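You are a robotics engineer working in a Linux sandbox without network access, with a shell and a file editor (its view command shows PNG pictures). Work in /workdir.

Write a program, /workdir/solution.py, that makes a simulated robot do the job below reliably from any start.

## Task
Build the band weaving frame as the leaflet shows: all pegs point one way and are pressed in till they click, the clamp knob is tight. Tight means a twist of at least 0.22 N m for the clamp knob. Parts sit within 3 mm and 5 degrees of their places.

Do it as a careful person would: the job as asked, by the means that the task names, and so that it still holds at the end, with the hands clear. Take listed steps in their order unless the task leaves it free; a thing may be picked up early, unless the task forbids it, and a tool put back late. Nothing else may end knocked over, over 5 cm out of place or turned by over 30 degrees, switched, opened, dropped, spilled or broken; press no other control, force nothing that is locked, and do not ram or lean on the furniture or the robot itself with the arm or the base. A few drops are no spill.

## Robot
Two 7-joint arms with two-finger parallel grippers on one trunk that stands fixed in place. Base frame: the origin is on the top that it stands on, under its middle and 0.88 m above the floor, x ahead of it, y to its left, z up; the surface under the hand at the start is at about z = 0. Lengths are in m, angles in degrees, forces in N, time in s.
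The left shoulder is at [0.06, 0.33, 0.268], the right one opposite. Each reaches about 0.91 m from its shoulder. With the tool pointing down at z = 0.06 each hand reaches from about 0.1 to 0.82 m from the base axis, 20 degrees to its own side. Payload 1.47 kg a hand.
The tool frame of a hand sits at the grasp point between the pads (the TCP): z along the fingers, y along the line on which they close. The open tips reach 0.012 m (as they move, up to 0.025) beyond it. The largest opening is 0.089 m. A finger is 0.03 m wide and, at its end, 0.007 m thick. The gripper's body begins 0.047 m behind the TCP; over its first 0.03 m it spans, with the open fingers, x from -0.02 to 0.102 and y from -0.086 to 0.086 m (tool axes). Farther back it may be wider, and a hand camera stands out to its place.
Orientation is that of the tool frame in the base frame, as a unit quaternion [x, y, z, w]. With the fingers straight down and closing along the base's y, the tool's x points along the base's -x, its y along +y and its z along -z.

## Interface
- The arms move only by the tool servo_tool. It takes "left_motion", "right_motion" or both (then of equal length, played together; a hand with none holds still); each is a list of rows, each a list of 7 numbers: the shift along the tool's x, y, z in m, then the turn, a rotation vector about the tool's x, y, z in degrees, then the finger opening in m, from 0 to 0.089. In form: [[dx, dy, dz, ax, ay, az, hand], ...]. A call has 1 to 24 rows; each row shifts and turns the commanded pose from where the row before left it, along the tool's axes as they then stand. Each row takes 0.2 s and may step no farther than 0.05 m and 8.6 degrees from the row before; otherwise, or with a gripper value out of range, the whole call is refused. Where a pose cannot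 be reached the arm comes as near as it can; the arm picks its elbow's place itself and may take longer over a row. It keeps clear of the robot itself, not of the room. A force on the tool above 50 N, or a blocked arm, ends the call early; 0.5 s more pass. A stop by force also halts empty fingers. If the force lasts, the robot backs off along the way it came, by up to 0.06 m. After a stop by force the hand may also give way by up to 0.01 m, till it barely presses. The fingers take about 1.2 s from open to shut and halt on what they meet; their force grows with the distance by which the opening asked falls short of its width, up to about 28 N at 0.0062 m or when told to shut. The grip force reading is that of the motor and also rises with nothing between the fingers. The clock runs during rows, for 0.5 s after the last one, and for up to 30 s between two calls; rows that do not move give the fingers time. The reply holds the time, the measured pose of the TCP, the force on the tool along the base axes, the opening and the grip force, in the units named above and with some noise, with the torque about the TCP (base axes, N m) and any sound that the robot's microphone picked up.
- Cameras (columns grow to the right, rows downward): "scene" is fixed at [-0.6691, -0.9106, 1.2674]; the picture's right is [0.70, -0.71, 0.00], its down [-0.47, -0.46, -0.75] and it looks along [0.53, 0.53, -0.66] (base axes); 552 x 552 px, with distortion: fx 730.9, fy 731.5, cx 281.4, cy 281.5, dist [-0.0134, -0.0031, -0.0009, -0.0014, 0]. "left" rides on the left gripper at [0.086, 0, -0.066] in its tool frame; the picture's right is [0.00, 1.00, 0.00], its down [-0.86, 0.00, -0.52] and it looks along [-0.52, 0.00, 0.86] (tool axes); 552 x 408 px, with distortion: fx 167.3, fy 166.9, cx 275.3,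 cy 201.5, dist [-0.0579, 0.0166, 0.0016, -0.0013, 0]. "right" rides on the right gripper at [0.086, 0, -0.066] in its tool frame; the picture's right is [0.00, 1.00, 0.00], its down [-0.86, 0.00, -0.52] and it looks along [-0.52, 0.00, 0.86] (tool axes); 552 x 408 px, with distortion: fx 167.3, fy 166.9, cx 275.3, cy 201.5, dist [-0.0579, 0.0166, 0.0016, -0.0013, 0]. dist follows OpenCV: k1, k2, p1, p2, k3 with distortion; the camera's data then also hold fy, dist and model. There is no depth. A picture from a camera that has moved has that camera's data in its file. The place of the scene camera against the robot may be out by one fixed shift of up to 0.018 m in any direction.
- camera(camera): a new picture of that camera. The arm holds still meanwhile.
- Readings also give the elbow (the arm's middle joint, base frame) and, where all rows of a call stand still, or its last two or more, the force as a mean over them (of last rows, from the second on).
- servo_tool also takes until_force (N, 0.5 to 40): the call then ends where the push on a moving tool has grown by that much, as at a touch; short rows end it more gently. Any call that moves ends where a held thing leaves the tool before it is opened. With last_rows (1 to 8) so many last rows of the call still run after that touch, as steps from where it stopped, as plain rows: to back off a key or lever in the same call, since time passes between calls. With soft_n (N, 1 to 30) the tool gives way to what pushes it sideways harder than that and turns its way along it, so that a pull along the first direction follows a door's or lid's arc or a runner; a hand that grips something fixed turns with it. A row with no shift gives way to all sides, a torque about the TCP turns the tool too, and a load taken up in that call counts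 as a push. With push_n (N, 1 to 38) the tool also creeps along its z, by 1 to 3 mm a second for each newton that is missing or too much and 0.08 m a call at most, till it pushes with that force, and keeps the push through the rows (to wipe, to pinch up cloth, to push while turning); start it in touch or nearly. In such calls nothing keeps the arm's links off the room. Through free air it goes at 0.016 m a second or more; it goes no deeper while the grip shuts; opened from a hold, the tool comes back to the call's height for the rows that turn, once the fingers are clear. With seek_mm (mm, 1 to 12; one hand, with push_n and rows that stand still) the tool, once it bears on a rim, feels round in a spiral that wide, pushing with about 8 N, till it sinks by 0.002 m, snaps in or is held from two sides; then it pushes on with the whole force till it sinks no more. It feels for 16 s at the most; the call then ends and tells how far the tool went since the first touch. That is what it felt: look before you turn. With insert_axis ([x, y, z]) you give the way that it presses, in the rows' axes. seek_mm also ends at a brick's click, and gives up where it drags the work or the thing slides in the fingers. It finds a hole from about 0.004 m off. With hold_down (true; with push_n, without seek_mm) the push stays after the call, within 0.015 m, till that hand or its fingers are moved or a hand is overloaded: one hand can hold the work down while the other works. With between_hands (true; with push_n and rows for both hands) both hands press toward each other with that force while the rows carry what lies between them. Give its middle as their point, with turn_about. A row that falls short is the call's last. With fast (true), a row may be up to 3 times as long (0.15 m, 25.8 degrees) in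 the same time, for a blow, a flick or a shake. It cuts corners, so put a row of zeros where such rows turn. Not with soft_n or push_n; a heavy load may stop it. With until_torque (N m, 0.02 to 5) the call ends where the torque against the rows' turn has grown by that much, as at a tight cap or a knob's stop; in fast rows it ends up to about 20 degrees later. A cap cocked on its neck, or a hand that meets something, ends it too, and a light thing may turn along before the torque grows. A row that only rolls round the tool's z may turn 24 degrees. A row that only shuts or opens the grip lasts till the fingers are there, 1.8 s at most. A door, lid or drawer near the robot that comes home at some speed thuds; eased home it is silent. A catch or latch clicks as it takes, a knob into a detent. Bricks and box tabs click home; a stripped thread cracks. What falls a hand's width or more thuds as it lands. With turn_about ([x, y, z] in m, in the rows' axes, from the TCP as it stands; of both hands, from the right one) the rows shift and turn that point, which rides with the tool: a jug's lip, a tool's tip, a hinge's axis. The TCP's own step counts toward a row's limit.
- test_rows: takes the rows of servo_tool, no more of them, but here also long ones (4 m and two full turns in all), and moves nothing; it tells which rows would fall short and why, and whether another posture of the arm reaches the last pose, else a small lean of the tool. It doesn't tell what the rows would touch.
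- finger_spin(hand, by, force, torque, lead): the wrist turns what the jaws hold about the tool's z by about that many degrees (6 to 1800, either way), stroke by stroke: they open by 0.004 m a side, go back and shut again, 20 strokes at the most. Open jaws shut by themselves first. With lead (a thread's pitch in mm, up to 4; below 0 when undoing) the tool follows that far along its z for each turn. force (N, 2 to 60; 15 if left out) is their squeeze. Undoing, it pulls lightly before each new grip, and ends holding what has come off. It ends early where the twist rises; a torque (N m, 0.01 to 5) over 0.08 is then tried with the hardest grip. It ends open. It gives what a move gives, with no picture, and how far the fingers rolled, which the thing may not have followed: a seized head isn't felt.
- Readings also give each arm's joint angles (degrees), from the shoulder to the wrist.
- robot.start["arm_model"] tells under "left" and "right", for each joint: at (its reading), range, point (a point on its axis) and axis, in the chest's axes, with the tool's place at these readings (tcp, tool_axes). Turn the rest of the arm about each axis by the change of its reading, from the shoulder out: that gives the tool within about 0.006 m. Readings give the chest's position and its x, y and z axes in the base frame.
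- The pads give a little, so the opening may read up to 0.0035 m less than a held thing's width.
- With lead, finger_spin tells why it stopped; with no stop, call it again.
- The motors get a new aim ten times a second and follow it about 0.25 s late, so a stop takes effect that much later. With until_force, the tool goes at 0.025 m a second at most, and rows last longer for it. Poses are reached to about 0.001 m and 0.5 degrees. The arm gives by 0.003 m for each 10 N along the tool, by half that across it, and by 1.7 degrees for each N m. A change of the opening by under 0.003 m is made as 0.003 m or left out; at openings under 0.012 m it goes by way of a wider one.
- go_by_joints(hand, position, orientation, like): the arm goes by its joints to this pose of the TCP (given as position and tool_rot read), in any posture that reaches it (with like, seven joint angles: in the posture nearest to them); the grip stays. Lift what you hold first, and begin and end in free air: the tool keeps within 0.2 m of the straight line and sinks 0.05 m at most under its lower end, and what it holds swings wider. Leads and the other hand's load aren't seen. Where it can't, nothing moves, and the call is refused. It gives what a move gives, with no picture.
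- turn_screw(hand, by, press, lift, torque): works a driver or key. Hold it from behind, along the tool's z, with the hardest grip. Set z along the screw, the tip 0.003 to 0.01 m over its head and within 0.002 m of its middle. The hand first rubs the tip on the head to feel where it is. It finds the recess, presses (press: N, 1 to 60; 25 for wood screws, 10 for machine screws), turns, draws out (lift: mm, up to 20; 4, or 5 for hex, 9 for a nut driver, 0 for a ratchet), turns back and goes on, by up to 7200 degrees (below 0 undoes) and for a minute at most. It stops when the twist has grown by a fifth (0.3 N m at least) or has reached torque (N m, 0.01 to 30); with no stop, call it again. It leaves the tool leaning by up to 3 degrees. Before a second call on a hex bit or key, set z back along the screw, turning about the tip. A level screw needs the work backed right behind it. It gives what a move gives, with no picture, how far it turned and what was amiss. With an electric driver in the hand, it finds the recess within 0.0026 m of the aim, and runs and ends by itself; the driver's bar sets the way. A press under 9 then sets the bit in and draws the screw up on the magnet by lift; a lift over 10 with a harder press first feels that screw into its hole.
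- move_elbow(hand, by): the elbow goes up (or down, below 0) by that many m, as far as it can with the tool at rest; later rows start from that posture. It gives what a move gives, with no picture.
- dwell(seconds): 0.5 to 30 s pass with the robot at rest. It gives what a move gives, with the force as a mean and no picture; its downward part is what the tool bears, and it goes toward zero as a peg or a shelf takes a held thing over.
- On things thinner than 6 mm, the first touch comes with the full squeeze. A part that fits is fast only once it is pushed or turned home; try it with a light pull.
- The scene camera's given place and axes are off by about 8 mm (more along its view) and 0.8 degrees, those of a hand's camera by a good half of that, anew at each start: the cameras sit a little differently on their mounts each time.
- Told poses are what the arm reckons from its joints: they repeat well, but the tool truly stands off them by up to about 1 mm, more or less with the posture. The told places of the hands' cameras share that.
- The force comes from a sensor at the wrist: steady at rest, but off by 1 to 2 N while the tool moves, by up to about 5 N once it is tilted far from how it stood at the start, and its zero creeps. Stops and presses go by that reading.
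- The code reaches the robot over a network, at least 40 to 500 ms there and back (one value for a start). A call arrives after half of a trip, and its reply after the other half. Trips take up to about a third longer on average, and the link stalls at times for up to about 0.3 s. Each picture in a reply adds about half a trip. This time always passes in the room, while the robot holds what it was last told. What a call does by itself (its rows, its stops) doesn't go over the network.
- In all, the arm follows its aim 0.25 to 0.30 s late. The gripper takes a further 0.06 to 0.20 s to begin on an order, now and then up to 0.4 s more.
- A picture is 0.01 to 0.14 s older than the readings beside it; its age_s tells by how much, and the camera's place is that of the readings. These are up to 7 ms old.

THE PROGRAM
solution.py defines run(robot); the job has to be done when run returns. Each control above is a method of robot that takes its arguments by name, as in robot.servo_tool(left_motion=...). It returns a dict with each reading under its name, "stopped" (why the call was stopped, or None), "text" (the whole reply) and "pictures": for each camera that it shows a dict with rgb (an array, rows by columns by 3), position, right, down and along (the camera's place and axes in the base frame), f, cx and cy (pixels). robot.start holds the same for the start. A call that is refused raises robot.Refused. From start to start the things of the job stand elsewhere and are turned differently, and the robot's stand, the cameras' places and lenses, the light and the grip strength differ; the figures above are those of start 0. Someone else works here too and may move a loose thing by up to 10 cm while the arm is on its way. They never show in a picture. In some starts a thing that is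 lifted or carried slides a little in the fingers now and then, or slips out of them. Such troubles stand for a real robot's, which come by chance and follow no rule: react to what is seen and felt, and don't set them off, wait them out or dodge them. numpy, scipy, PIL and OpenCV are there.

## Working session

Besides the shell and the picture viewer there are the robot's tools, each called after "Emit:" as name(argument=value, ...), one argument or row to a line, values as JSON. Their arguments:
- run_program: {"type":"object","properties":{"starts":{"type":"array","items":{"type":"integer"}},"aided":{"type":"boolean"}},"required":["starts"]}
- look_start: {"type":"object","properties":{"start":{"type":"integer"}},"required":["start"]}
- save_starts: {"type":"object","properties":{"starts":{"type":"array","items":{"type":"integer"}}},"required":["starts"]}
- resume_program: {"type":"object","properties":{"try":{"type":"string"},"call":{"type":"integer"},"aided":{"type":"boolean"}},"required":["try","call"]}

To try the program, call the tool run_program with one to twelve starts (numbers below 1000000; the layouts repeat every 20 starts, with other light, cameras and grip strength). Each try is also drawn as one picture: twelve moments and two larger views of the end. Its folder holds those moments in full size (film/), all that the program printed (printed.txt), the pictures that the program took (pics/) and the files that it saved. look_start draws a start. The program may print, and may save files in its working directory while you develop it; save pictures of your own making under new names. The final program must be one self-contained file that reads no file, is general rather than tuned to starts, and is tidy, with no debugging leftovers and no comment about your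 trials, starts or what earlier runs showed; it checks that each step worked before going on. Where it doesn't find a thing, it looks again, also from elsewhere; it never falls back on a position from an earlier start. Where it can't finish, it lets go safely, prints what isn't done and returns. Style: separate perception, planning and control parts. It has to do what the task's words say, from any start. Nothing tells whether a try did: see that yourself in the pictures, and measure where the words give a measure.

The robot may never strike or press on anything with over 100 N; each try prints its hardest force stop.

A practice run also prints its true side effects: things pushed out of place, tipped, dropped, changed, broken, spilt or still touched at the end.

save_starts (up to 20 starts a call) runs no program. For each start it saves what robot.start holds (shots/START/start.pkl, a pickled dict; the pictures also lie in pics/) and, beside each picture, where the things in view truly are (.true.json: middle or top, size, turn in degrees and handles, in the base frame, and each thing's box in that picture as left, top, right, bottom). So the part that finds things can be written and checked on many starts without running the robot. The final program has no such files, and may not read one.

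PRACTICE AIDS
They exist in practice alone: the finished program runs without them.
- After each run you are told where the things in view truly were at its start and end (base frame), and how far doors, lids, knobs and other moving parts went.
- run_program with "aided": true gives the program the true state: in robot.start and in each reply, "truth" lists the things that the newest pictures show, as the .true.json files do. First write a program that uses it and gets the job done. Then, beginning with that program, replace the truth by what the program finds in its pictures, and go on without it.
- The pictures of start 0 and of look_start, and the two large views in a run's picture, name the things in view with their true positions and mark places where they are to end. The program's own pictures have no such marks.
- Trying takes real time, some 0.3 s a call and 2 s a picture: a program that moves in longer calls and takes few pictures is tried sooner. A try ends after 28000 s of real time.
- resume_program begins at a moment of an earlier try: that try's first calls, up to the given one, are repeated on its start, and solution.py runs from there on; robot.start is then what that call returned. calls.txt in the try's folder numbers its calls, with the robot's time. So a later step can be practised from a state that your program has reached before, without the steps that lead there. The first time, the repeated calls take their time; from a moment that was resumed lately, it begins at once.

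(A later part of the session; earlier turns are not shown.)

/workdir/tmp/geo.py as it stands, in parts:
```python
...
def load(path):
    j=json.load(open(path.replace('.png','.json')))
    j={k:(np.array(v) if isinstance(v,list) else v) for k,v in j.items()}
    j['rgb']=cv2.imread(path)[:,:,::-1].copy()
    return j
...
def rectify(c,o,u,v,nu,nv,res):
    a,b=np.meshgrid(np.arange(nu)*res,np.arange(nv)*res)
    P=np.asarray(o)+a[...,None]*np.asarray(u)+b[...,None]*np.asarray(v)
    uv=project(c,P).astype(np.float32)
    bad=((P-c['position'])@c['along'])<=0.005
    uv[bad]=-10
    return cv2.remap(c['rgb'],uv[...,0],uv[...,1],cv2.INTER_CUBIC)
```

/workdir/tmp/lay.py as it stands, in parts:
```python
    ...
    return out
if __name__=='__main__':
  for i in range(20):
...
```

Emit:
run_program(
  starts=[1],
)

```text
start 1: the program ran to its end; ended at 18 s after 20 calls; force stops 0; side effects: none; picture: runs/003_start1/film.png
truly, at the start (base frame, m): weaving frame base middle [0.28, -0.025, 0.053], turned 82.0 degrees; short frame post middle [0.208, -0.236, 0.01], turned -83.0 degrees; tall frame post middle [0.275, -0.324, 0.01], turned -81.0 degrees; tension block middle [0.314, 0.216, 0.031], turned -89.0 degrees; brass washer middle [0.2, 0.274, 0.019], turned -89.0 degrees; warp peg middle [0.209, 0.425, 0.024], turned -89.0 degrees; dark heddle peg middle [0.209, 0.379, 0.024], turned -89.0 degrees; warp peg middle [0.21, 0.333, 0.024], turned -89.0 degrees; warp peg middle [0.329, 0.427, 0.024], turned -89.0 degrees; warp peg middle [0.329, 0.381, 0.024], turned -89.0 degrees; warp peg middle [0.33, 0.335, 0.024], turned -89.0 degrees; warp peg middle [0.331, 0.289, 0.024], turned -89.0 degrees; clamp knob middle [0.201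, 0.204, 0.018], turned -89.0 degrees; weaving frame leaflet middle [0.53, 0.045, 0.133], turned -90.0 degrees; stapler arm middle [0.252, 0.497, 0.041], turned to -0.0 degrees (shut 0.0, open 9.0); mount board card middle [0.45, 0.42, 0.002], turned -90.0 degrees
truly, at the end (base frame, m): weaving frame base middle [0.28, -0.025, 0.053], turned 82.0 degrees; short frame post middle [0.208, -0.236, 0.01], turned -83.0 degrees; tall frame post middle [0.275, -0.324, 0.01], turned -81.0 degrees; tension block middle [0.314, 0.216, 0.031], turned -89.0 degrees; brass washer middle [0.2, 0.274, 0.019], turned -89.0 degrees; warp peg middle [0.209, 0.425, 0.024], turned -89.0 degrees; dark heddle peg middle [0.209, 0.379, 0.024], turned -89.0 degrees; warp peg middle [0.21, 0.333, 0.024], turned -89.0 degrees; warp peg middle [0.329, 0.427, 0.024], turned -89.0 degrees; warp peg middle [0.329, 0.381, 0.024], turned -89.0 degrees; warp peg middle [0.33, 0.335, 0.024], turned -89.0 degrees; warp peg middle [0.331, 0.289, 0.024], turned -89.0 degrees; clamp knob middle [0.201, 0.204, 0.018], turned -89.0 degrees; weaving frame leaflet middle [0.53, 0.045, 0.133], turned -90.0 degrees; stapler arm middle [0.252, 0.497, 0.041], turned to -0.0 degrees (shut 0.0, open 9.0); mount board card middle [0.45, 0.42, 0.002], turned -90.0 degrees
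truly, parts that move: stapler arm turns from 0 (shut) to 9 (open) degrees: -0 at the start, -0 to -0 on the way, -0 at the end; mailing carton left flap turns from 0 (shut) to 170 (open) degrees: 110 at the start, 110 to 110 on the way, 110 at the end; card embosser roller turns from 0 (shut) to 360 (open) degrees: 0 at the start, 0 to 0 on the way, 0 at the end; mailing carton front flap turns from 0 (shut) to 170 (open) degrees: 100 at the start, 100 to 100 on the way, 100 at the end
right -> [0.38  0.045 0.33 ] err [ 0.   0.2 -0.1] 0.23 stop None [47.3, -11.6, 12.7, 121.4, -33.7, 55.9, -104.0] []
time_s: 1.6
left_position: [0.4083, 0.4937, 0.3246]
left_tool_rot: [0.0, 1.0, -0.002, -0.001]
left_ft_force: [0.0, 0.0, -0.3]
left_wrist_torque: [0.01, 0.0, 0.0]
left_width: 0.0887
left_grip_force: 0.1
left_joint angles: [-49.8, -19.6, 20.5, 119.3, 6.9, 79.4, 148.4]
left_elbow: [0.0411, 0.278, 0.5612]
right_position: [0.38, 0.0452, 0.3299]
right_tool_rot: [0.001, 0.953, 0.001, 0.302]
right_ft_force: [-0.2, 0.6, 0.4]
right_wrist_torque: [-0.07, -0.02, -0.05]
right_width: 0.0887
right_grip_force: 0.2
right_joint angles: [47.3, -11.6, 12.7, 121.4, -33.7, 55.9, -104.0]
right_elbow: [0.0463, -0.329, 0.565]
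right joints allow a turn about the tool's z of: [330.0, -70.0]
chest position: [-0.0001, -0.0001, 0.2679]
chest axes: [[1.0, 0.0, 0.0], [0.0, 1.0, 0.0], [0.0, 0.0, 1.0]]
right -> [0.5254 0.185  0.2365] err [-0.1 -0.5 -0.9] 0.18 stop None [46.8, 31.0, 11.2, 82.7, -43.7, 53.7, -102.0] []
right -> [0.5254 0.045  0.2365] err [-0.3 -0.1  0. ] 0.23 stop None [35.6, 9.7, 9.6, 113.3, -43.1, 38.8, -105.6] []
right -> [ 0.5254 -0.095   0.2365] err [-1.3  0.  -0.3] 0.25 stop None [26.8, -6.5, 2.9, 134.2, -38.5, 26.4, -119.1] []
right -> [0.4854 0.185  0.1672] err [2.2 1.  0.5] 0.42 stop None [49.0, 31.4, 10.8, 92.2, -50.0, 48.0, -90.5] []
right -> [0.4854 0.045  0.1672] err [-0.9 -1.1 -0.4] 0.45 stop None [39.0, 10.9, 8.0, 122.4, -54.3, 32.6, -90.4] []
right -> [ 0.4854 -0.095   0.1672] err [ 0.5 -0.1  0.6] 0.14 stop None [29.4, -4.4, 0.9, 142.0, -56.9, 20.2, -99.1] []
right -> [0.4454 0.185  0.0979] err [ 0.8  0.1 -0.6] 0.52 stop None [50.7, 34.3, 11.7, 98.6, -57.7, 44.4, -78.6] []
right -> [0.4454 0.045  0.0979] err [-0.8 -0.3 -0.8] 0.72 stop None [42.1, 15.5, 7.2, 127.2, -68.1, 29.2, -72.3] []
right -> [ 0.4454 -0.095   0.0979] err [0.4 0.3 0.5] 0.41 stop None [32.2, 1.3, -0.8, 145.6, -82.8, 17.1, -71.0] []
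taken ['stopped', 'text', 'taken', 'pictures']
right -> [0.38  0.045 0.33 ] err [ 0.5  2.2 -1.6] 0.81 stop None [47.6, -10.5, 12.9, 120.3, -34.1, 57.1, -103.7] []
```

```bash
cd /workdir; ls runs/003_start1 runs/003_start1/pics; cat runs/003_start1/calls.txt | head; python3 -c "
import sys,glob; sys.path.insert(0,'tmp')
from geo import *
fs=sorted(glob.glob('runs/003_start1/pics/*_right.png'))[1:]
fs=fs[-9:]
up=np.array([0.5,0,0.866])
ims=[]
for k,f in enumerate(fs):
    c=load(f)
    row,col=divmod(k,3)
    vtop=[0.285,0.19,0.1][row]
    o=np.array([0.435,0.045+0.215-col*0.14,0])+up*vtop
    ims.append(rectify(c,o,[0,-1,0],-up,600,440,0.00025))
W=np.vstack([np.hstack(ims[i*3:i*3+3]) for i in range(3)])
cv2.imwrite('tmp/leaf.png',W[:,:,::-1])
"

```

```text
runs/003_start1:
calls.txt
film
film.png
pics
printed.txt
solution.py

runs/003_start1/pics:
000_left.json
000_left.png
000_right.json
000_right.png
000_scene.json
000_scene.png
003_right.json
003_right.png
005_right.json
005_right.png
008_right.json
008_right.png
010_right.json
010_right.png
012_right.json
012_right.png
014_right.json
014_right.png
017_right.json
017_right.png
019_right.json
019_right.png
021_right.json
021_right.png
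1 1.6 s servo_tool
2 3.4 s servo_tool
3 3.5 s camera
4 4.9 s servo_tool
5 5.0 s camera
6 6.4 s servo_tool
7 6.4 s camera
8 8.4 s servo_tool
9 8.5 s camera
10 9.9 s servo_tool
```

View /workdir/tmp/leaf.png

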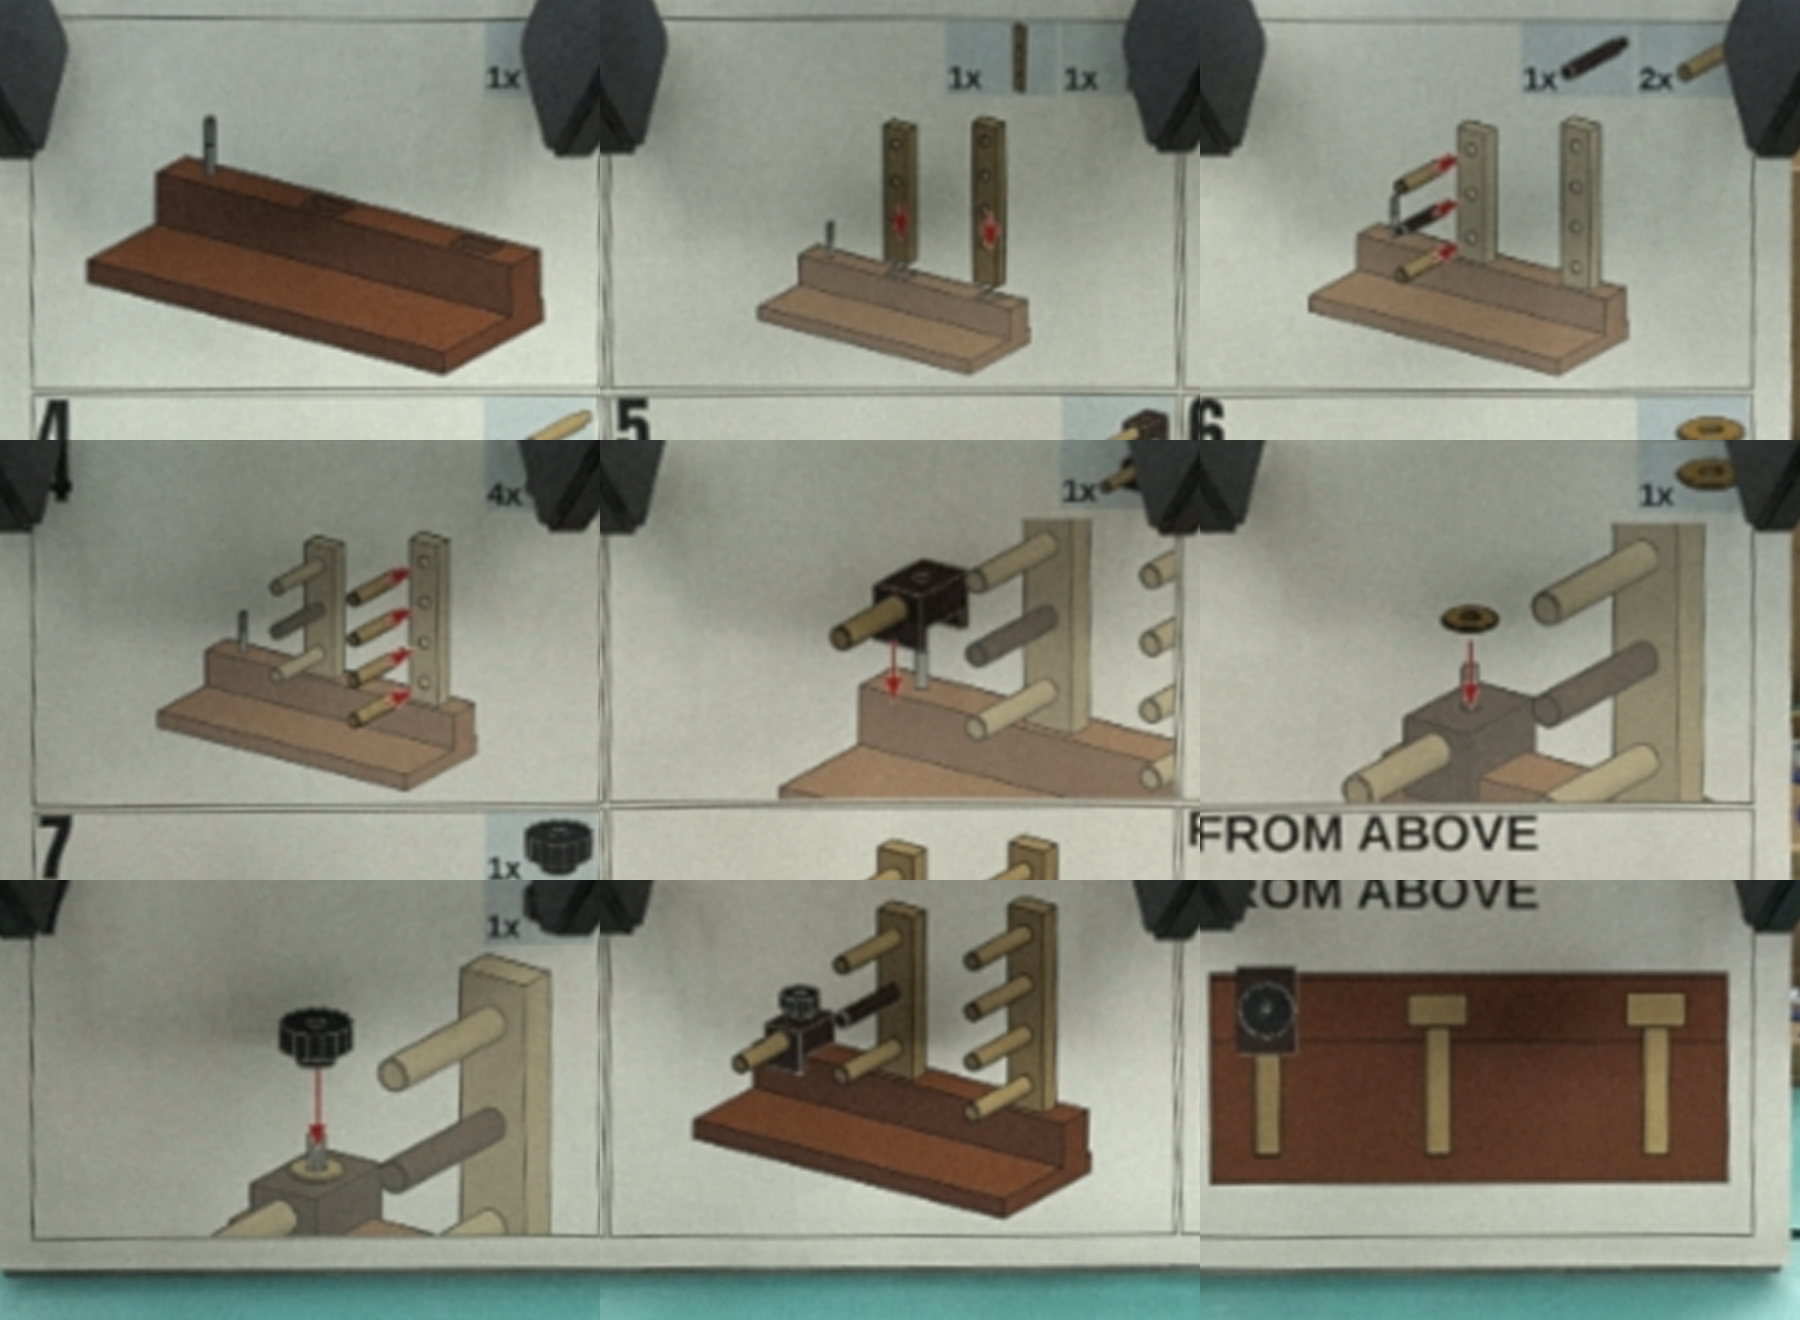

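```bash
cd /workdir; cat > tmp/lib0.py <<'E'
import numpy as np, pickle
from scipy.spatial.transform import Rotation as Rot
def RZ(a): return Rot.from_euler('z',a,degrees=True).as_matrix()
def RY(a): return Rot.from_euler('y',a,degrees=True).as_matrix()
def RX(a): return Rot.from_euler('x',a,degrees=True).as_matrix()
R0=np.diag([1.,-1,-1])
def wrap(a): return (a+180)%360-180
def orient(h,pitch=0,roll=0):
    # h: heading of the camera side; pitch>0: fingers lean away from camera side
    return RZ(h)@RY(pitch)@RX(roll)@R0
def split(R):
    z=R[:,2]; ax=np.cross([0,0,-1.],z); s=np.linalg.norm(ax)
    t=ax/s*np.arctan2(s,-z[2]) if s>1e-9 else np.zeros(3)
    F=Rot.from_rotvec(-t).as_matrix()@R
    return t,np.degrees(np.arctan2(F[1,0],F[0,0]))
class Arm:
    def __init__(s,robot,hand):
        s.r=robot;s.h=hand;s.last=robot.start;s.w=robot.start[hand+'_width']
        s.sh=np.array([0.06,0.33 if hand=='left' else -0.33])
        s.sync()
    def sync(s):
        s.p=np.array(s.last[s.h+'_position']);s.R=Rot.from_quat(s.last[s.h+'_tool_rot']).as_matrix()
        s.q=np.array(s.last[s.h+'_joint angles'])
    def az(s,p): return np.degrees(np.arctan2(p[1]-s.sh[1],p[0]-s.sh[0]))
    def rows(s,p,R,w=None,step=0.04,ang=7.5):
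        if w is None: w=s.w
        p=np.array(p,float)
        t0,h0=split(s.R);t1,h1=split(R)
        j=s.q[6]*(1 if s.h=='left' else -1)
        rel0=j+wrap(h0-s.az(s.p)-j); rel1=wrap(h1-s.az(p))
        dh=rel1-rel0+s.az(p)-s.az(s.p)
        if abs(wrap(h1-h0))<3 and np.linalg.norm(p-s.p)<0.1: dh=wrap(h1-h0)
        n=max(1,int(np.ceil(max(np.linalg.norm(p-s.p)/step,np.hypot(dh,1.3*np.degrees(np.linalg.norm(t1-t0)))/ang))))
        out=[];Rc=s.R
        for i in range(1,n+1):
            Rn=Rot.from_rotvec(t0+(t1-t0)*i/n).as_matrix()@RZ(h0+dh*i/n)@R0
            out.append([*(Rc.T@(p-s.p)/n),*Rot.from_matrix(Rc.T@Rn).as_rotvec(degrees=True),w]); Rc=Rn
        return [[float(x) for x in r] for r in out]
    def move(s,p,R=None,w=None,step=0.04,ang=7.5,hold=0,**kw):
        if R is None: R=s.R
        rows=s.rows(p,R,w,step,ang)
        rows+=[[0,0,0,0,0,0,rows[-1][6]]]*hold
        for i in range(0,len(rows),24):
            s.last=s.r.servo_tool(**{s.h+'_motion':rows[i:i+24]},**kw)
            if s.last['stopped']: break
        if w is not None: s.w=w
        s.sync()
        print(s.h,'->',np.round(p,4),'err',np.round((s.p-p)*1e3,1),round(np.degrees(Rot.from_matrix(s.R.T@R).magnitude()),2),'stop',s.last['stopped'],s.last[s.h+'_joint angles'],'F',s.last[s.h+'_ft_force'],'w',s.last[s.h+'_width'])
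        return s.last
    def pic(s):
        return s.r.camera(camera=s.h)
E
cat tmp/lib0.py > solution.py; cat >> solution.py <<'E'
def run(robot):
    a=Arm(robot,'right'); b=Arm(robot,'left')
    def shot(a,p,h,pitch=0,roll=0):
        a.move(p,orient(h,pitch,roll),hold=2); a.pic()
    shot(a,[0.33,-0.025,0.2],180)
    shot(a,[0.28,-0.025,0.16],180,-20)
    shot(a,[0.28,-0.025,0.16],135)
    shot(a,[0.28,-0.025,0.16],90)
    shot(a,[0.28,-0.025,0.16],0)
    shot(a,[0.28,-0.025,0.16],0,-25)
    shot(a,[0.28,-0.025,0.16],-90)
    shot(a,[0.28,-0.1,0.15],-90,25)
    shot(a,[0.25,-0.03,0.09],0,-10)
    shot(a,[0.25,0.06,0.09],0,-10)
    shot(a,[0.25,0.06,0.15],0,-10)
    shot(a,[0.27,-0.14,0.13],0,10)
    shot(a,[0.28,-0.14,0.13],90,0)
    shot(a,[0.25,-0.28,0.15],0,0)
    shot(a,[0.25,-0.28,0.07],0,-20)
    shot(a,[0.25,-0.28,0.05],60,0)
    shot(a,[0.25,-0.30,0.05],-90,0)
    shot(a,[0.28,-0.33,0.04],0,10)
    shot(a,[0.36,-0.33,0.04],0,10)
    a.move([0.35,-0.3,0.25],orient(0))
    shot(b,[0.3,0.32,0.2],0)
    shot(b,[0.27,0.32,0.15],90)
    shot(b,[0.27,0.32,0.15],-90)
    shot(b,[0.27,0.32,0.12],0,-20)
    shot(b,[0.32,0.36,0.06],0)
    shot(b,[0.33,0.33,0.06],90,10)
    shot(b,[0.33,0.30,0.08],-90,10)
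    shot(b,[0.31,0.22,0.09],-90,10)
    shot(b,[0.31,0.21,0.08],-90,35)
    shot(b,[0.31,0.22,0.08],0,0)
    shot(b,[0.31,0.24,0.08],90,30)
    shot(b,[0.22,0.24,0.06],0,0)
    shot(b,[0.22,0.23,0.06],0,30)
    shot(b,[0.21,0.21,0.05],-80,30)
    shot(b,[0.21,0.38,0.06],0,0)
    b.move([0.3,0.32,0.2],orient(0))
E
```

```text
(no output)
```

Emit:
run_program(
  starts=[1],
)

```text
start 1: the program ran to its end; ended at 112 s after 73 calls; force stops 0; side effects: none; picture: runs/004_start1/film.png
truly, at the start (base frame, m): weaving frame base middle [0.28, -0.025, 0.053], turned 82.0 degrees; short frame post middle [0.208, -0.236, 0.01], turned -83.0 degrees; tall frame post middle [0.275, -0.324, 0.01], turned -81.0 degrees; tension block middle [0.314, 0.216, 0.031], turned -89.0 degrees; brass washer middle [0.2, 0.274, 0.019], turned -89.0 degrees; warp peg middle [0.209, 0.425, 0.024], turned -89.0 degrees; dark heddle peg middle [0.209, 0.379, 0.024], turned -89.0 degrees; warp peg middle [0.21, 0.333, 0.024], turned -89.0 degrees; warp peg middle [0.329, 0.427, 0.024], turned -89.0 degrees; warp peg middle [0.329, 0.381, 0.024], turned -89.0 degrees; warp peg middle [0.33, 0.335, 0.024], turned -89.0 degrees; warp peg middle [0.331, 0.289, 0.024], turned -89.0 degrees; clamp knob middle [0.201, 0.204, 0.018], turned -89.0 degrees; weaving frame leaflet middle [0.53, 0.045, 0.133], turned -90.0 degrees; stapler arm middle [0.252, 0.497, 0.041], turned to -0.0 degrees (shut 0.0, open 9.0); mount board card middle [0.45, 0.42, 0.002], turned -90.0 degrees
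truly, at the end (base frame, m): weaving frame base middle [0.28, -0.025, 0.053], turned 82.0 degrees; short frame post middle [0.208, -0.236, 0.01], turned -83.0 degrees; tall frame post middle [0.275, -0.324, 0.01], turned -81.0 degrees; tension block middle [0.313, 0.213, 0.025], turned -83.0 degrees; brass washer middle [0.2, 0.274, 0.019], turned -89.0 degrees; warp peg middle [0.209, 0.425, 0.024], turned -89.0 degrees; dark heddle peg middle [0.209, 0.379, 0.024], turned -89.0 degrees; warp peg middle [0.21, 0.333, 0.024], turned -89.0 degrees; warp peg middle [0.329, 0.427, 0.024], turned -89.0 degrees; warp peg middle [0.329, 0.381, 0.024], turned -89.0 degrees; warp peg middle [0.33, 0.335, 0.024], turned -89.0 degrees; warp peg middle [0.331, 0.289, 0.024], turned -89.0 degrees; clamp knob middle [0.201, 0.204, 0.018], turned -89.0 degrees; weaving frame board middle [0.269, 0.31, 0.013], turned -89.0 degrees; stapler arm middle [0.252, 0.497, 0.041], turned to -0.0 degrees (shut 0.0, open 9.0); rolled tape measure middle [0.39, -0.25, 0.009], turned 90.0 degrees
truly, parts that move: stapler arm turns from 0 (shut) to 9 (open) degrees: -0 at the start, -0 to -0 on the way, -0 at the end; kitchen scale tare button slides from 0 (shut) to 2 (open) mm: -0 at the start, -0 to -0 on the way, -0 at the end
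98.6, 55.0] F [0.1, -0.3, 0.2] w 0.0887
right -> [ 0.36 -0.33  0.04] err [ 0.4 -0.3  0.3] 0.35 stop None [86.9, -89.4, -85.8, 147.3, -78.1, 97.3, 54.7] F [0.1, -0.5, 0.0] w 0.0887
right -> [ 0.35 -0.3   0.25] err [-0.2 -0.1  0.1] 0.43 stop None [92.1, -80.6, -49.0, 139.7, -51.4, 107.2, 61.7] F [0.1, -0.2, 0.0] w 0.0887
left -> [0.3  0.32 0.2 ] err [-0.8  0.1  0.4] 0.26 stop None [2.0, -48.3, 0.4, 160.1, 0.2, 68.1, 2.3] F [0.1, -0.3, 0.3] w 0.0887
left -> [0.27 0.32 0.15] err [ 0.6  0.2 -0.9] 0.23 stop None [-17.0, -56.5, 20.8, 170.3, 18.9, 65.6, 76.6] F [0.0, 0.1, 0.5] w 0.0887
left -> [0.27 0.32 0.15] err [ 0.4 -0.2 -0.7] 0.57 stop None [21.0, -56.0, -19.6, 170.3, -17.3, 65.3, -72.5] F [0.1, -0.1, 0.6] w 0.0887
left -> [0.27 0.32 0.12] err [ 3.2 -0.6  7. ] 13.24 stop None [53.6, -115.8, -58.1, 181.1, -71.7, 104.7, 37.0] F [-0.5, -0.1, 0.3] w 0.0887
left -> [0.32 0.36 0.06] err [-0.3  0.7 -0.3] 0.26 stop None [65.1, -91.0, -80.3, 162.5, -81.1, 94.1, 47.9] F [-0.2, -0.1, 0.6] w 0.0887
left -> [0.33 0.33 0.06] err [-0.1 -0.3 -0.6] 0.34 stop None [64.5, -89.3, -84.0, 161.1, -77.3, 84.0, 135.6] F [0.2, 0.0, 0.5] w 0.0887
left -> [0.33 0.3  0.08] err [0.  0.3 0.3] 0.21 stop None [91.4, -89.1, -74.5, 157.8, -78.5, 104.2, -20.6] F [0.0, -0.3, 0.6] w 0.0887
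left -> [0.31 0.22 0.09] err [-0.1  0.1  0.1] 0.21 stop None [109.5, -84.8, -73.3, 155.0, -73.2, 102.1, -4.6] F [0.0, -0.1, 0.6] w 0.0887
left -> [0.31 0.21 0.08] err [ 0.4 -0.6  0. ] 0.37 stop None [137.4, -68.0, -84.3, 141.6, -67.1, 111.1, 8.3] F [-0.3, 0.1, 0.7] w 0.0887
left -> [0.31 0.22 0.08] err [ 0.  -0.2  0.3] 0.16 stop None [95.7, -79.9, -75.6, 160.0, -72.9, 85.3, 76.3] F [0.1, -0.1, 0.4] w 0.0887
left -> [0.31 0.24 0.08] err [-0.3 -0.2 -0.2] 0.4 stop None [62.3, -89.0, -90.0, 166.2, -68.8, 67.2, 134.4] F [0.0, 0.0, 0.6] w 0.0887
left -> [0.22 0.24 0.06] err [ 0.   1.1 -0.3] 0.34 stop None [75.7, -86.8, -72.5, 178.8, -72.7, 87.2, 74.5] F [-0.1, 0.0, 0.3] w 0.0887
left -> [0.22 0.23 0.06] err [0.4 0.2 0.3] 0.3 stop None [98.2, -80.5, -86.8, 155.4, -54.2, 91.7, 72.0] F [0.1, -0.1, 0.6] w 0.0887
left -> [0.21 0.21 0.05] err [ 0.1 -0.6  0.9] 0.67 stop None [133.3, -76.7, -84.1, 155.1, -64.8, 106.3, 29.2] F [0.7, 1.1, 3.3] w 0.0887
left -> [0.21 0.38 0.06] err [  2.5 -50.4  -1.8] 25.29 stop None [61.4, -115.8, -78.0, 181.0, -80.6, 124.1, 37.3] F [0.0, 0.1, 0.5] w 0.0887
left -> [0.3  0.32 0.2 ] err [-1.2  0.2 -1. ] 0.41 stop None [79.7, -89.1, -49.3, 153.8, -52.1, 106.3, 59.3] F [-0.2, -0.4, 0.4] w 0.0887
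```

```bash
cd /workdir; cat runs/004_start1/printed.txt | cut -c1-190; cat > tmp/mont.py <<'E'
import sys,glob,cv2,numpy as np
def mont(fs,out,cols=3,scale=1.0,rot=True):
    ims=[]
    for f in fs:
        im=cv2.imread(f) if isinstance(f,str) else f
        if rot and im.shape[0]==408: im=im[::-1,::-1].copy()
        if scale!=1: im=cv2.resize(im,None,fx=scale,fy=scale,interpolation=cv2.INTER_CUBIC)
        if isinstance(f,str): cv2.putText(im,f.split('/')[-1][:-4],(5,18),0,0.6,(0,255,255),2)
        ims.append(im)
    H=max(i.shape[0] for i in ims);W=max(i.shape[1] for i in ims)
    rows=(len(ims)+cols-1)//cols
    M=np.zeros((rows*H,cols*W,3),np.uint8)
    for k,im in enumerate(ims): M[k//cols*H:k//cols*H+im.shape[0],k%cols*W:k%cols*W+im.shape[1]]=im
    cv2.imwrite(out,M)
if __name__=='__main__':
    mont(sys.argv[3:],sys.argv[1],int(sys.argv[2]),rot=False)
E
python3 tmp/mont.py tmp/a.png 3 $(ls runs/004_start1/pics/*_right.png | sed -n 2,10p); python3 tmp/mont.py tmp/b.png 3 $(ls runs/004_start1/pics/*_right.png | sed -n 11,20p);python3 tmp/mont.py tmp/c.png 3 $(ls runs/004_start1/pics/*_left.png | sed -n 2,16p)
```

```text
right -> [ 0.33  -0.025  0.2  ] err [-0.1 -0.2 -0.4] 0.11 stop None [43.5, -10.1, 4.8, 132.7, 0.9, 57.2, -132.3] F [0.2, 0.0, 0.1] w 0.0887
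right -> [ 0.28  -0.025  0.16 ] err [0.5 0.1 0. ] 0.32 stop None [43.7, -2.0, 2.2, 130.1, 15.8, 67.1, -142.3] F [0.5, -0.7, 0.3] w 0.0887
right -> [ 0.28  -0.025  0.16 ] err [-0.3 -0.2  0.6] 0.18 stop None [42.5, -13.1, 11.5, 142.3, 3.2, 50.5, -83.2] F [0.2, -0.1, 0.1] w 0.0887
right -> [ 0.28  -0.025  0.16 ] err [0.  0.5 0. ] 0.18 stop None [37.3, -13.1, 16.6, 142.1, 4.8, 50.6, -39.7] F [-0.1, -0.1, 0.1] w 0.0887
right -> [ 0.28  -0.025  0.16 ] err [ 0.5  0.1 -0.5] 0.34 stop None [26.5, -14.2, 26.9, 142.3, 8.6, 50.6, 47.1] F [0.1, -0.2, 0.1] w 0.0887
right -> [ 0.28  -0.025  0.16 ] err [-0.8  0.2  0.2] 0.21 stop None [23.4, -25.5, 40.8, 154.1, -10.6, 34.5, 71.3] F [-0.3, 0.3, 0.2] w 0.0887
right -> [ 0.28  -0.025  0.16 ] err [ 0.5 -0.2  0.4] 0.16 stop None [9.4, -17.6, 43.6, 141.9, 15.2, 52.0, 132.3] F [0.0, 0.1, 0.0] w 0.0887
right -> [ 0.28 -0.1   0.15] err [-0.5  0.2  0. ] 0.15 stop None [21.5, -35.5, 16.6, 165.4, 46.1, 42.8, 93.4] F [-0.7, 0.0, 1.0] w 0.0887
right -> [ 0.25 -0.03  0.09] err [-0.2 -0.5  0.1] 0.21 stop None [20.7, -13.7, 42.2, 155.7, 1.0, 29.9, 61.6] F [-0.1, 0.3, 0.3] w 0.0887
right -> [0.25 0.06 0.09] err [ 0.6  0.8 -0.2] 0.21 stop None [16.7, 6.9, 49.9, 137.9, -24.7, 36.1, 86.1] F [-0.3, 0.1, 0.3] w 0.0887
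right -> [0.25 0.06 0.15] err [-0.9 -0.5  0.1] 0.49 stop None [15.6, -5.1, 51.8, 135.5, -7.8, 44.3, 73.2] F [-0.1, 0.2, 0.1] w 0.0887
right -> [ 0.27 -0.14  0.13] err [ 0.7  0.2 -0.9] 0.35 stop None [16.6, -23.8, 21.3, 154.7, 17.3, 56.9, 24.9] F [0.3, -0.3, 0.1] w 0.0887
right -> [ 0.28 -0.14  0.13] err [0.3 0.1 0.5] 0.28 stop None [32.4, -28.0, 9.0, 160.2, 5.3, 47.6, -53.1] F [0.2, -0.2, 0.1] w 0.0887
right -> [ 0.25 -0.28  0.15] err [ 0.4  0.2 -0.6] 0.36 stop None [4.3, -59.2, 10.9, 172.4, 10.4, 67.0, 5.8] F [0.3, -0.2, 0.1] w 0.0887
right -> [ 0.25 -0.28  0.07] err [ 0.7  0.5 35.8] 9.1 stop None [64.7, -108.0, -60.6, 181.1, -70.3, 102.3, 63.0] F [0.0, 0.2, 0.2] w 0.0887
right -> [ 0.25 -0.28  0.05] err [-0.4 -0.5 -0.1] 0.59 stop None [69.1, -96.4, -80.8, 175.9, -81.8, 97.4, 5.0] F [0.2, 0.0, 0.2] w 0.0887
right -> [ 0.25 -0.3   0.05] err [ 0.  -1.1 -0.5] 0.16 stop None [59.3, -87.5, -78.1, 177.0, -78.0, 88.1, 146.5] F [0.1, 0.1, 0.1] w 0.0887
right -> [ 0.28 -0.33  0.04] err [0.3 0.8 0.4] 0.51 stop None [72.3, -91.1, -84.4, 162.0, -76.4, 98.6, 55.0] F [0.1, -0.3, 0.2] w 0.0887
right -> [ 0.36 -0.33  0.04] err [ 0.4 -0.3  0.3] 0.35 stop None [86.9, -89.4, -85.8, 147.3, -78.1, 97.3, 54.7] F [0.1, -0.5, 0.0] w 0.0887
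right -> [ 0.35 -0.3   0.25] err [-0.2 -0.1  0.1] 0.43 stop None [92.1, -80.6, -49.0, 139.7, -51.4, 107.2, 61.7] F [0.1, -0.2, 0.0] w 0.0887
left -> [0.3  0.32 0.2 ] err [-0.8  0.1  0.4] 0.26 stop None [2.0, -48.3, 0.4, 160.1, 0.2, 68.1, 2.3] F [0.1, -0.3, 0.3] w 0.0887
left -> [0.27 0.32 0.15] err [ 0.6  0.2 -0.9] 0.23 stop None [-17.0, -56.5, 20.8, 170.3, 18.9, 65.6, 76.6] F [0.0, 0.1, 0.5] w 0.0887
left -> [0.27 0.32 0.15] err [ 0.4 -0.2 -0.7] 0.57 stop None [21.0, -56.0, -19.6, 170.3, -17.3, 65.3, -72.5] F [0.1, -0.1, 0.6] w 0.0887
left -> [0.27 0.32 0.12] err [ 3.2 -0.6  7. ] 13.24 stop None [53.6, -115.8, -58.1, 181.1, -71.7, 104.7, 37.0] F [-0.5, -0.1, 0.3] w 0.0887
left -> [0.32 0.36 0.06] err [-0.3  0.7 -0.3] 0.26 stop None [65.1, -91.0, -80.3, 162.5, -81.1, 94.1, 47.9] F [-0.2, -0.1, 0.6] w 0.0887
left -> [0.33 0.33 0.06] err [-0.1 -0.3 -0.6] 0.34 stop None [64.5, -89.3, -84.0, 161.1, -77.3, 84.0, 135.6] F [0.2, 0.0, 0.5] w 0.0887
left -> [0.33 0.3  0.08] err [0.  0.3 0.3] 0.21 stop None [91.4, -89.1, -74.5, 157.8, -78.5, 104.2, -20.6] F [0.0, -0.3, 0.6] w 0.0887
left -> [0.31 0.22 0.09] err [-0.1  0.1  0.1] 0.21 stop None [109.5, -84.8, -73.3, 155.0, -73.2, 102.1, -4.6] F [0.0, -0.1, 0.6] w 0.0887
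left -> [0.31 0.21 0.08] err [ 0.4 -0.6  0. ] 0.37 stop None [137.4, -68.0, -84.3, 141.6, -67.1, 111.1, 8.3] F [-0.3, 0.1, 0.7] w 0.0887
left -> [0.31 0.22 0.08] err [ 0.  -0.2  0.3] 0.16 stop None [95.7, -79.9, -75.6, 160.0, -72.9, 85.3, 76.3] F [0.1, -0.1, 0.4] w 0.0887
left -> [0.31 0.24 0.08] err [-0.3 -0.2 -0.2] 0.4 stop None [62.3, -89.0, -90.0, 166.2, -68.8, 67.2, 134.4] F [0.0, 0.0, 0.6] w 0.0887
left -> [0.22 0.24 0.06] err [ 0.   1.1 -0.3] 0.34 stop None [75.7, -86.8, -72.5, 178.8, -72.7, 87.2, 74.5] F [-0.1, 0.0, 0.3] w 0.0887
left -> [0.22 0.23 0.06] err [0.4 0.2 0.3] 0.3 stop None [98.2, -80.5, -86.8, 155.4, -54.2, 91.7, 72.0] F [0.1, -0.1, 0.6] w 0.0887
left -> [0.21 0.21 0.05] err [ 0.1 -0.6  0.9] 0.67 stop None [133.3, -76.7, -84.1, 155.1, -64.8, 106.3, 29.2] F [0.7, 1.1, 3.3] w 0.0887
left -> [0.21 0.38 0.06] err [  2.5 -50.4  -1.8] 25.29 stop None [61.4, -115.8, -78.0, 181.0, -80.6, 124.1, 37.3] F [0.0, 0.1, 0.5] w 0.0887
left -> [0.3  0.32 0.2 ] err [-1.2  0.2 -1. ] 0.41 stop None [79.7, -89.1, -49.3, 153.8, -52.1, 106.3, 59.3] F [-0.2, -0.4, 0.4] w 0.0887
```

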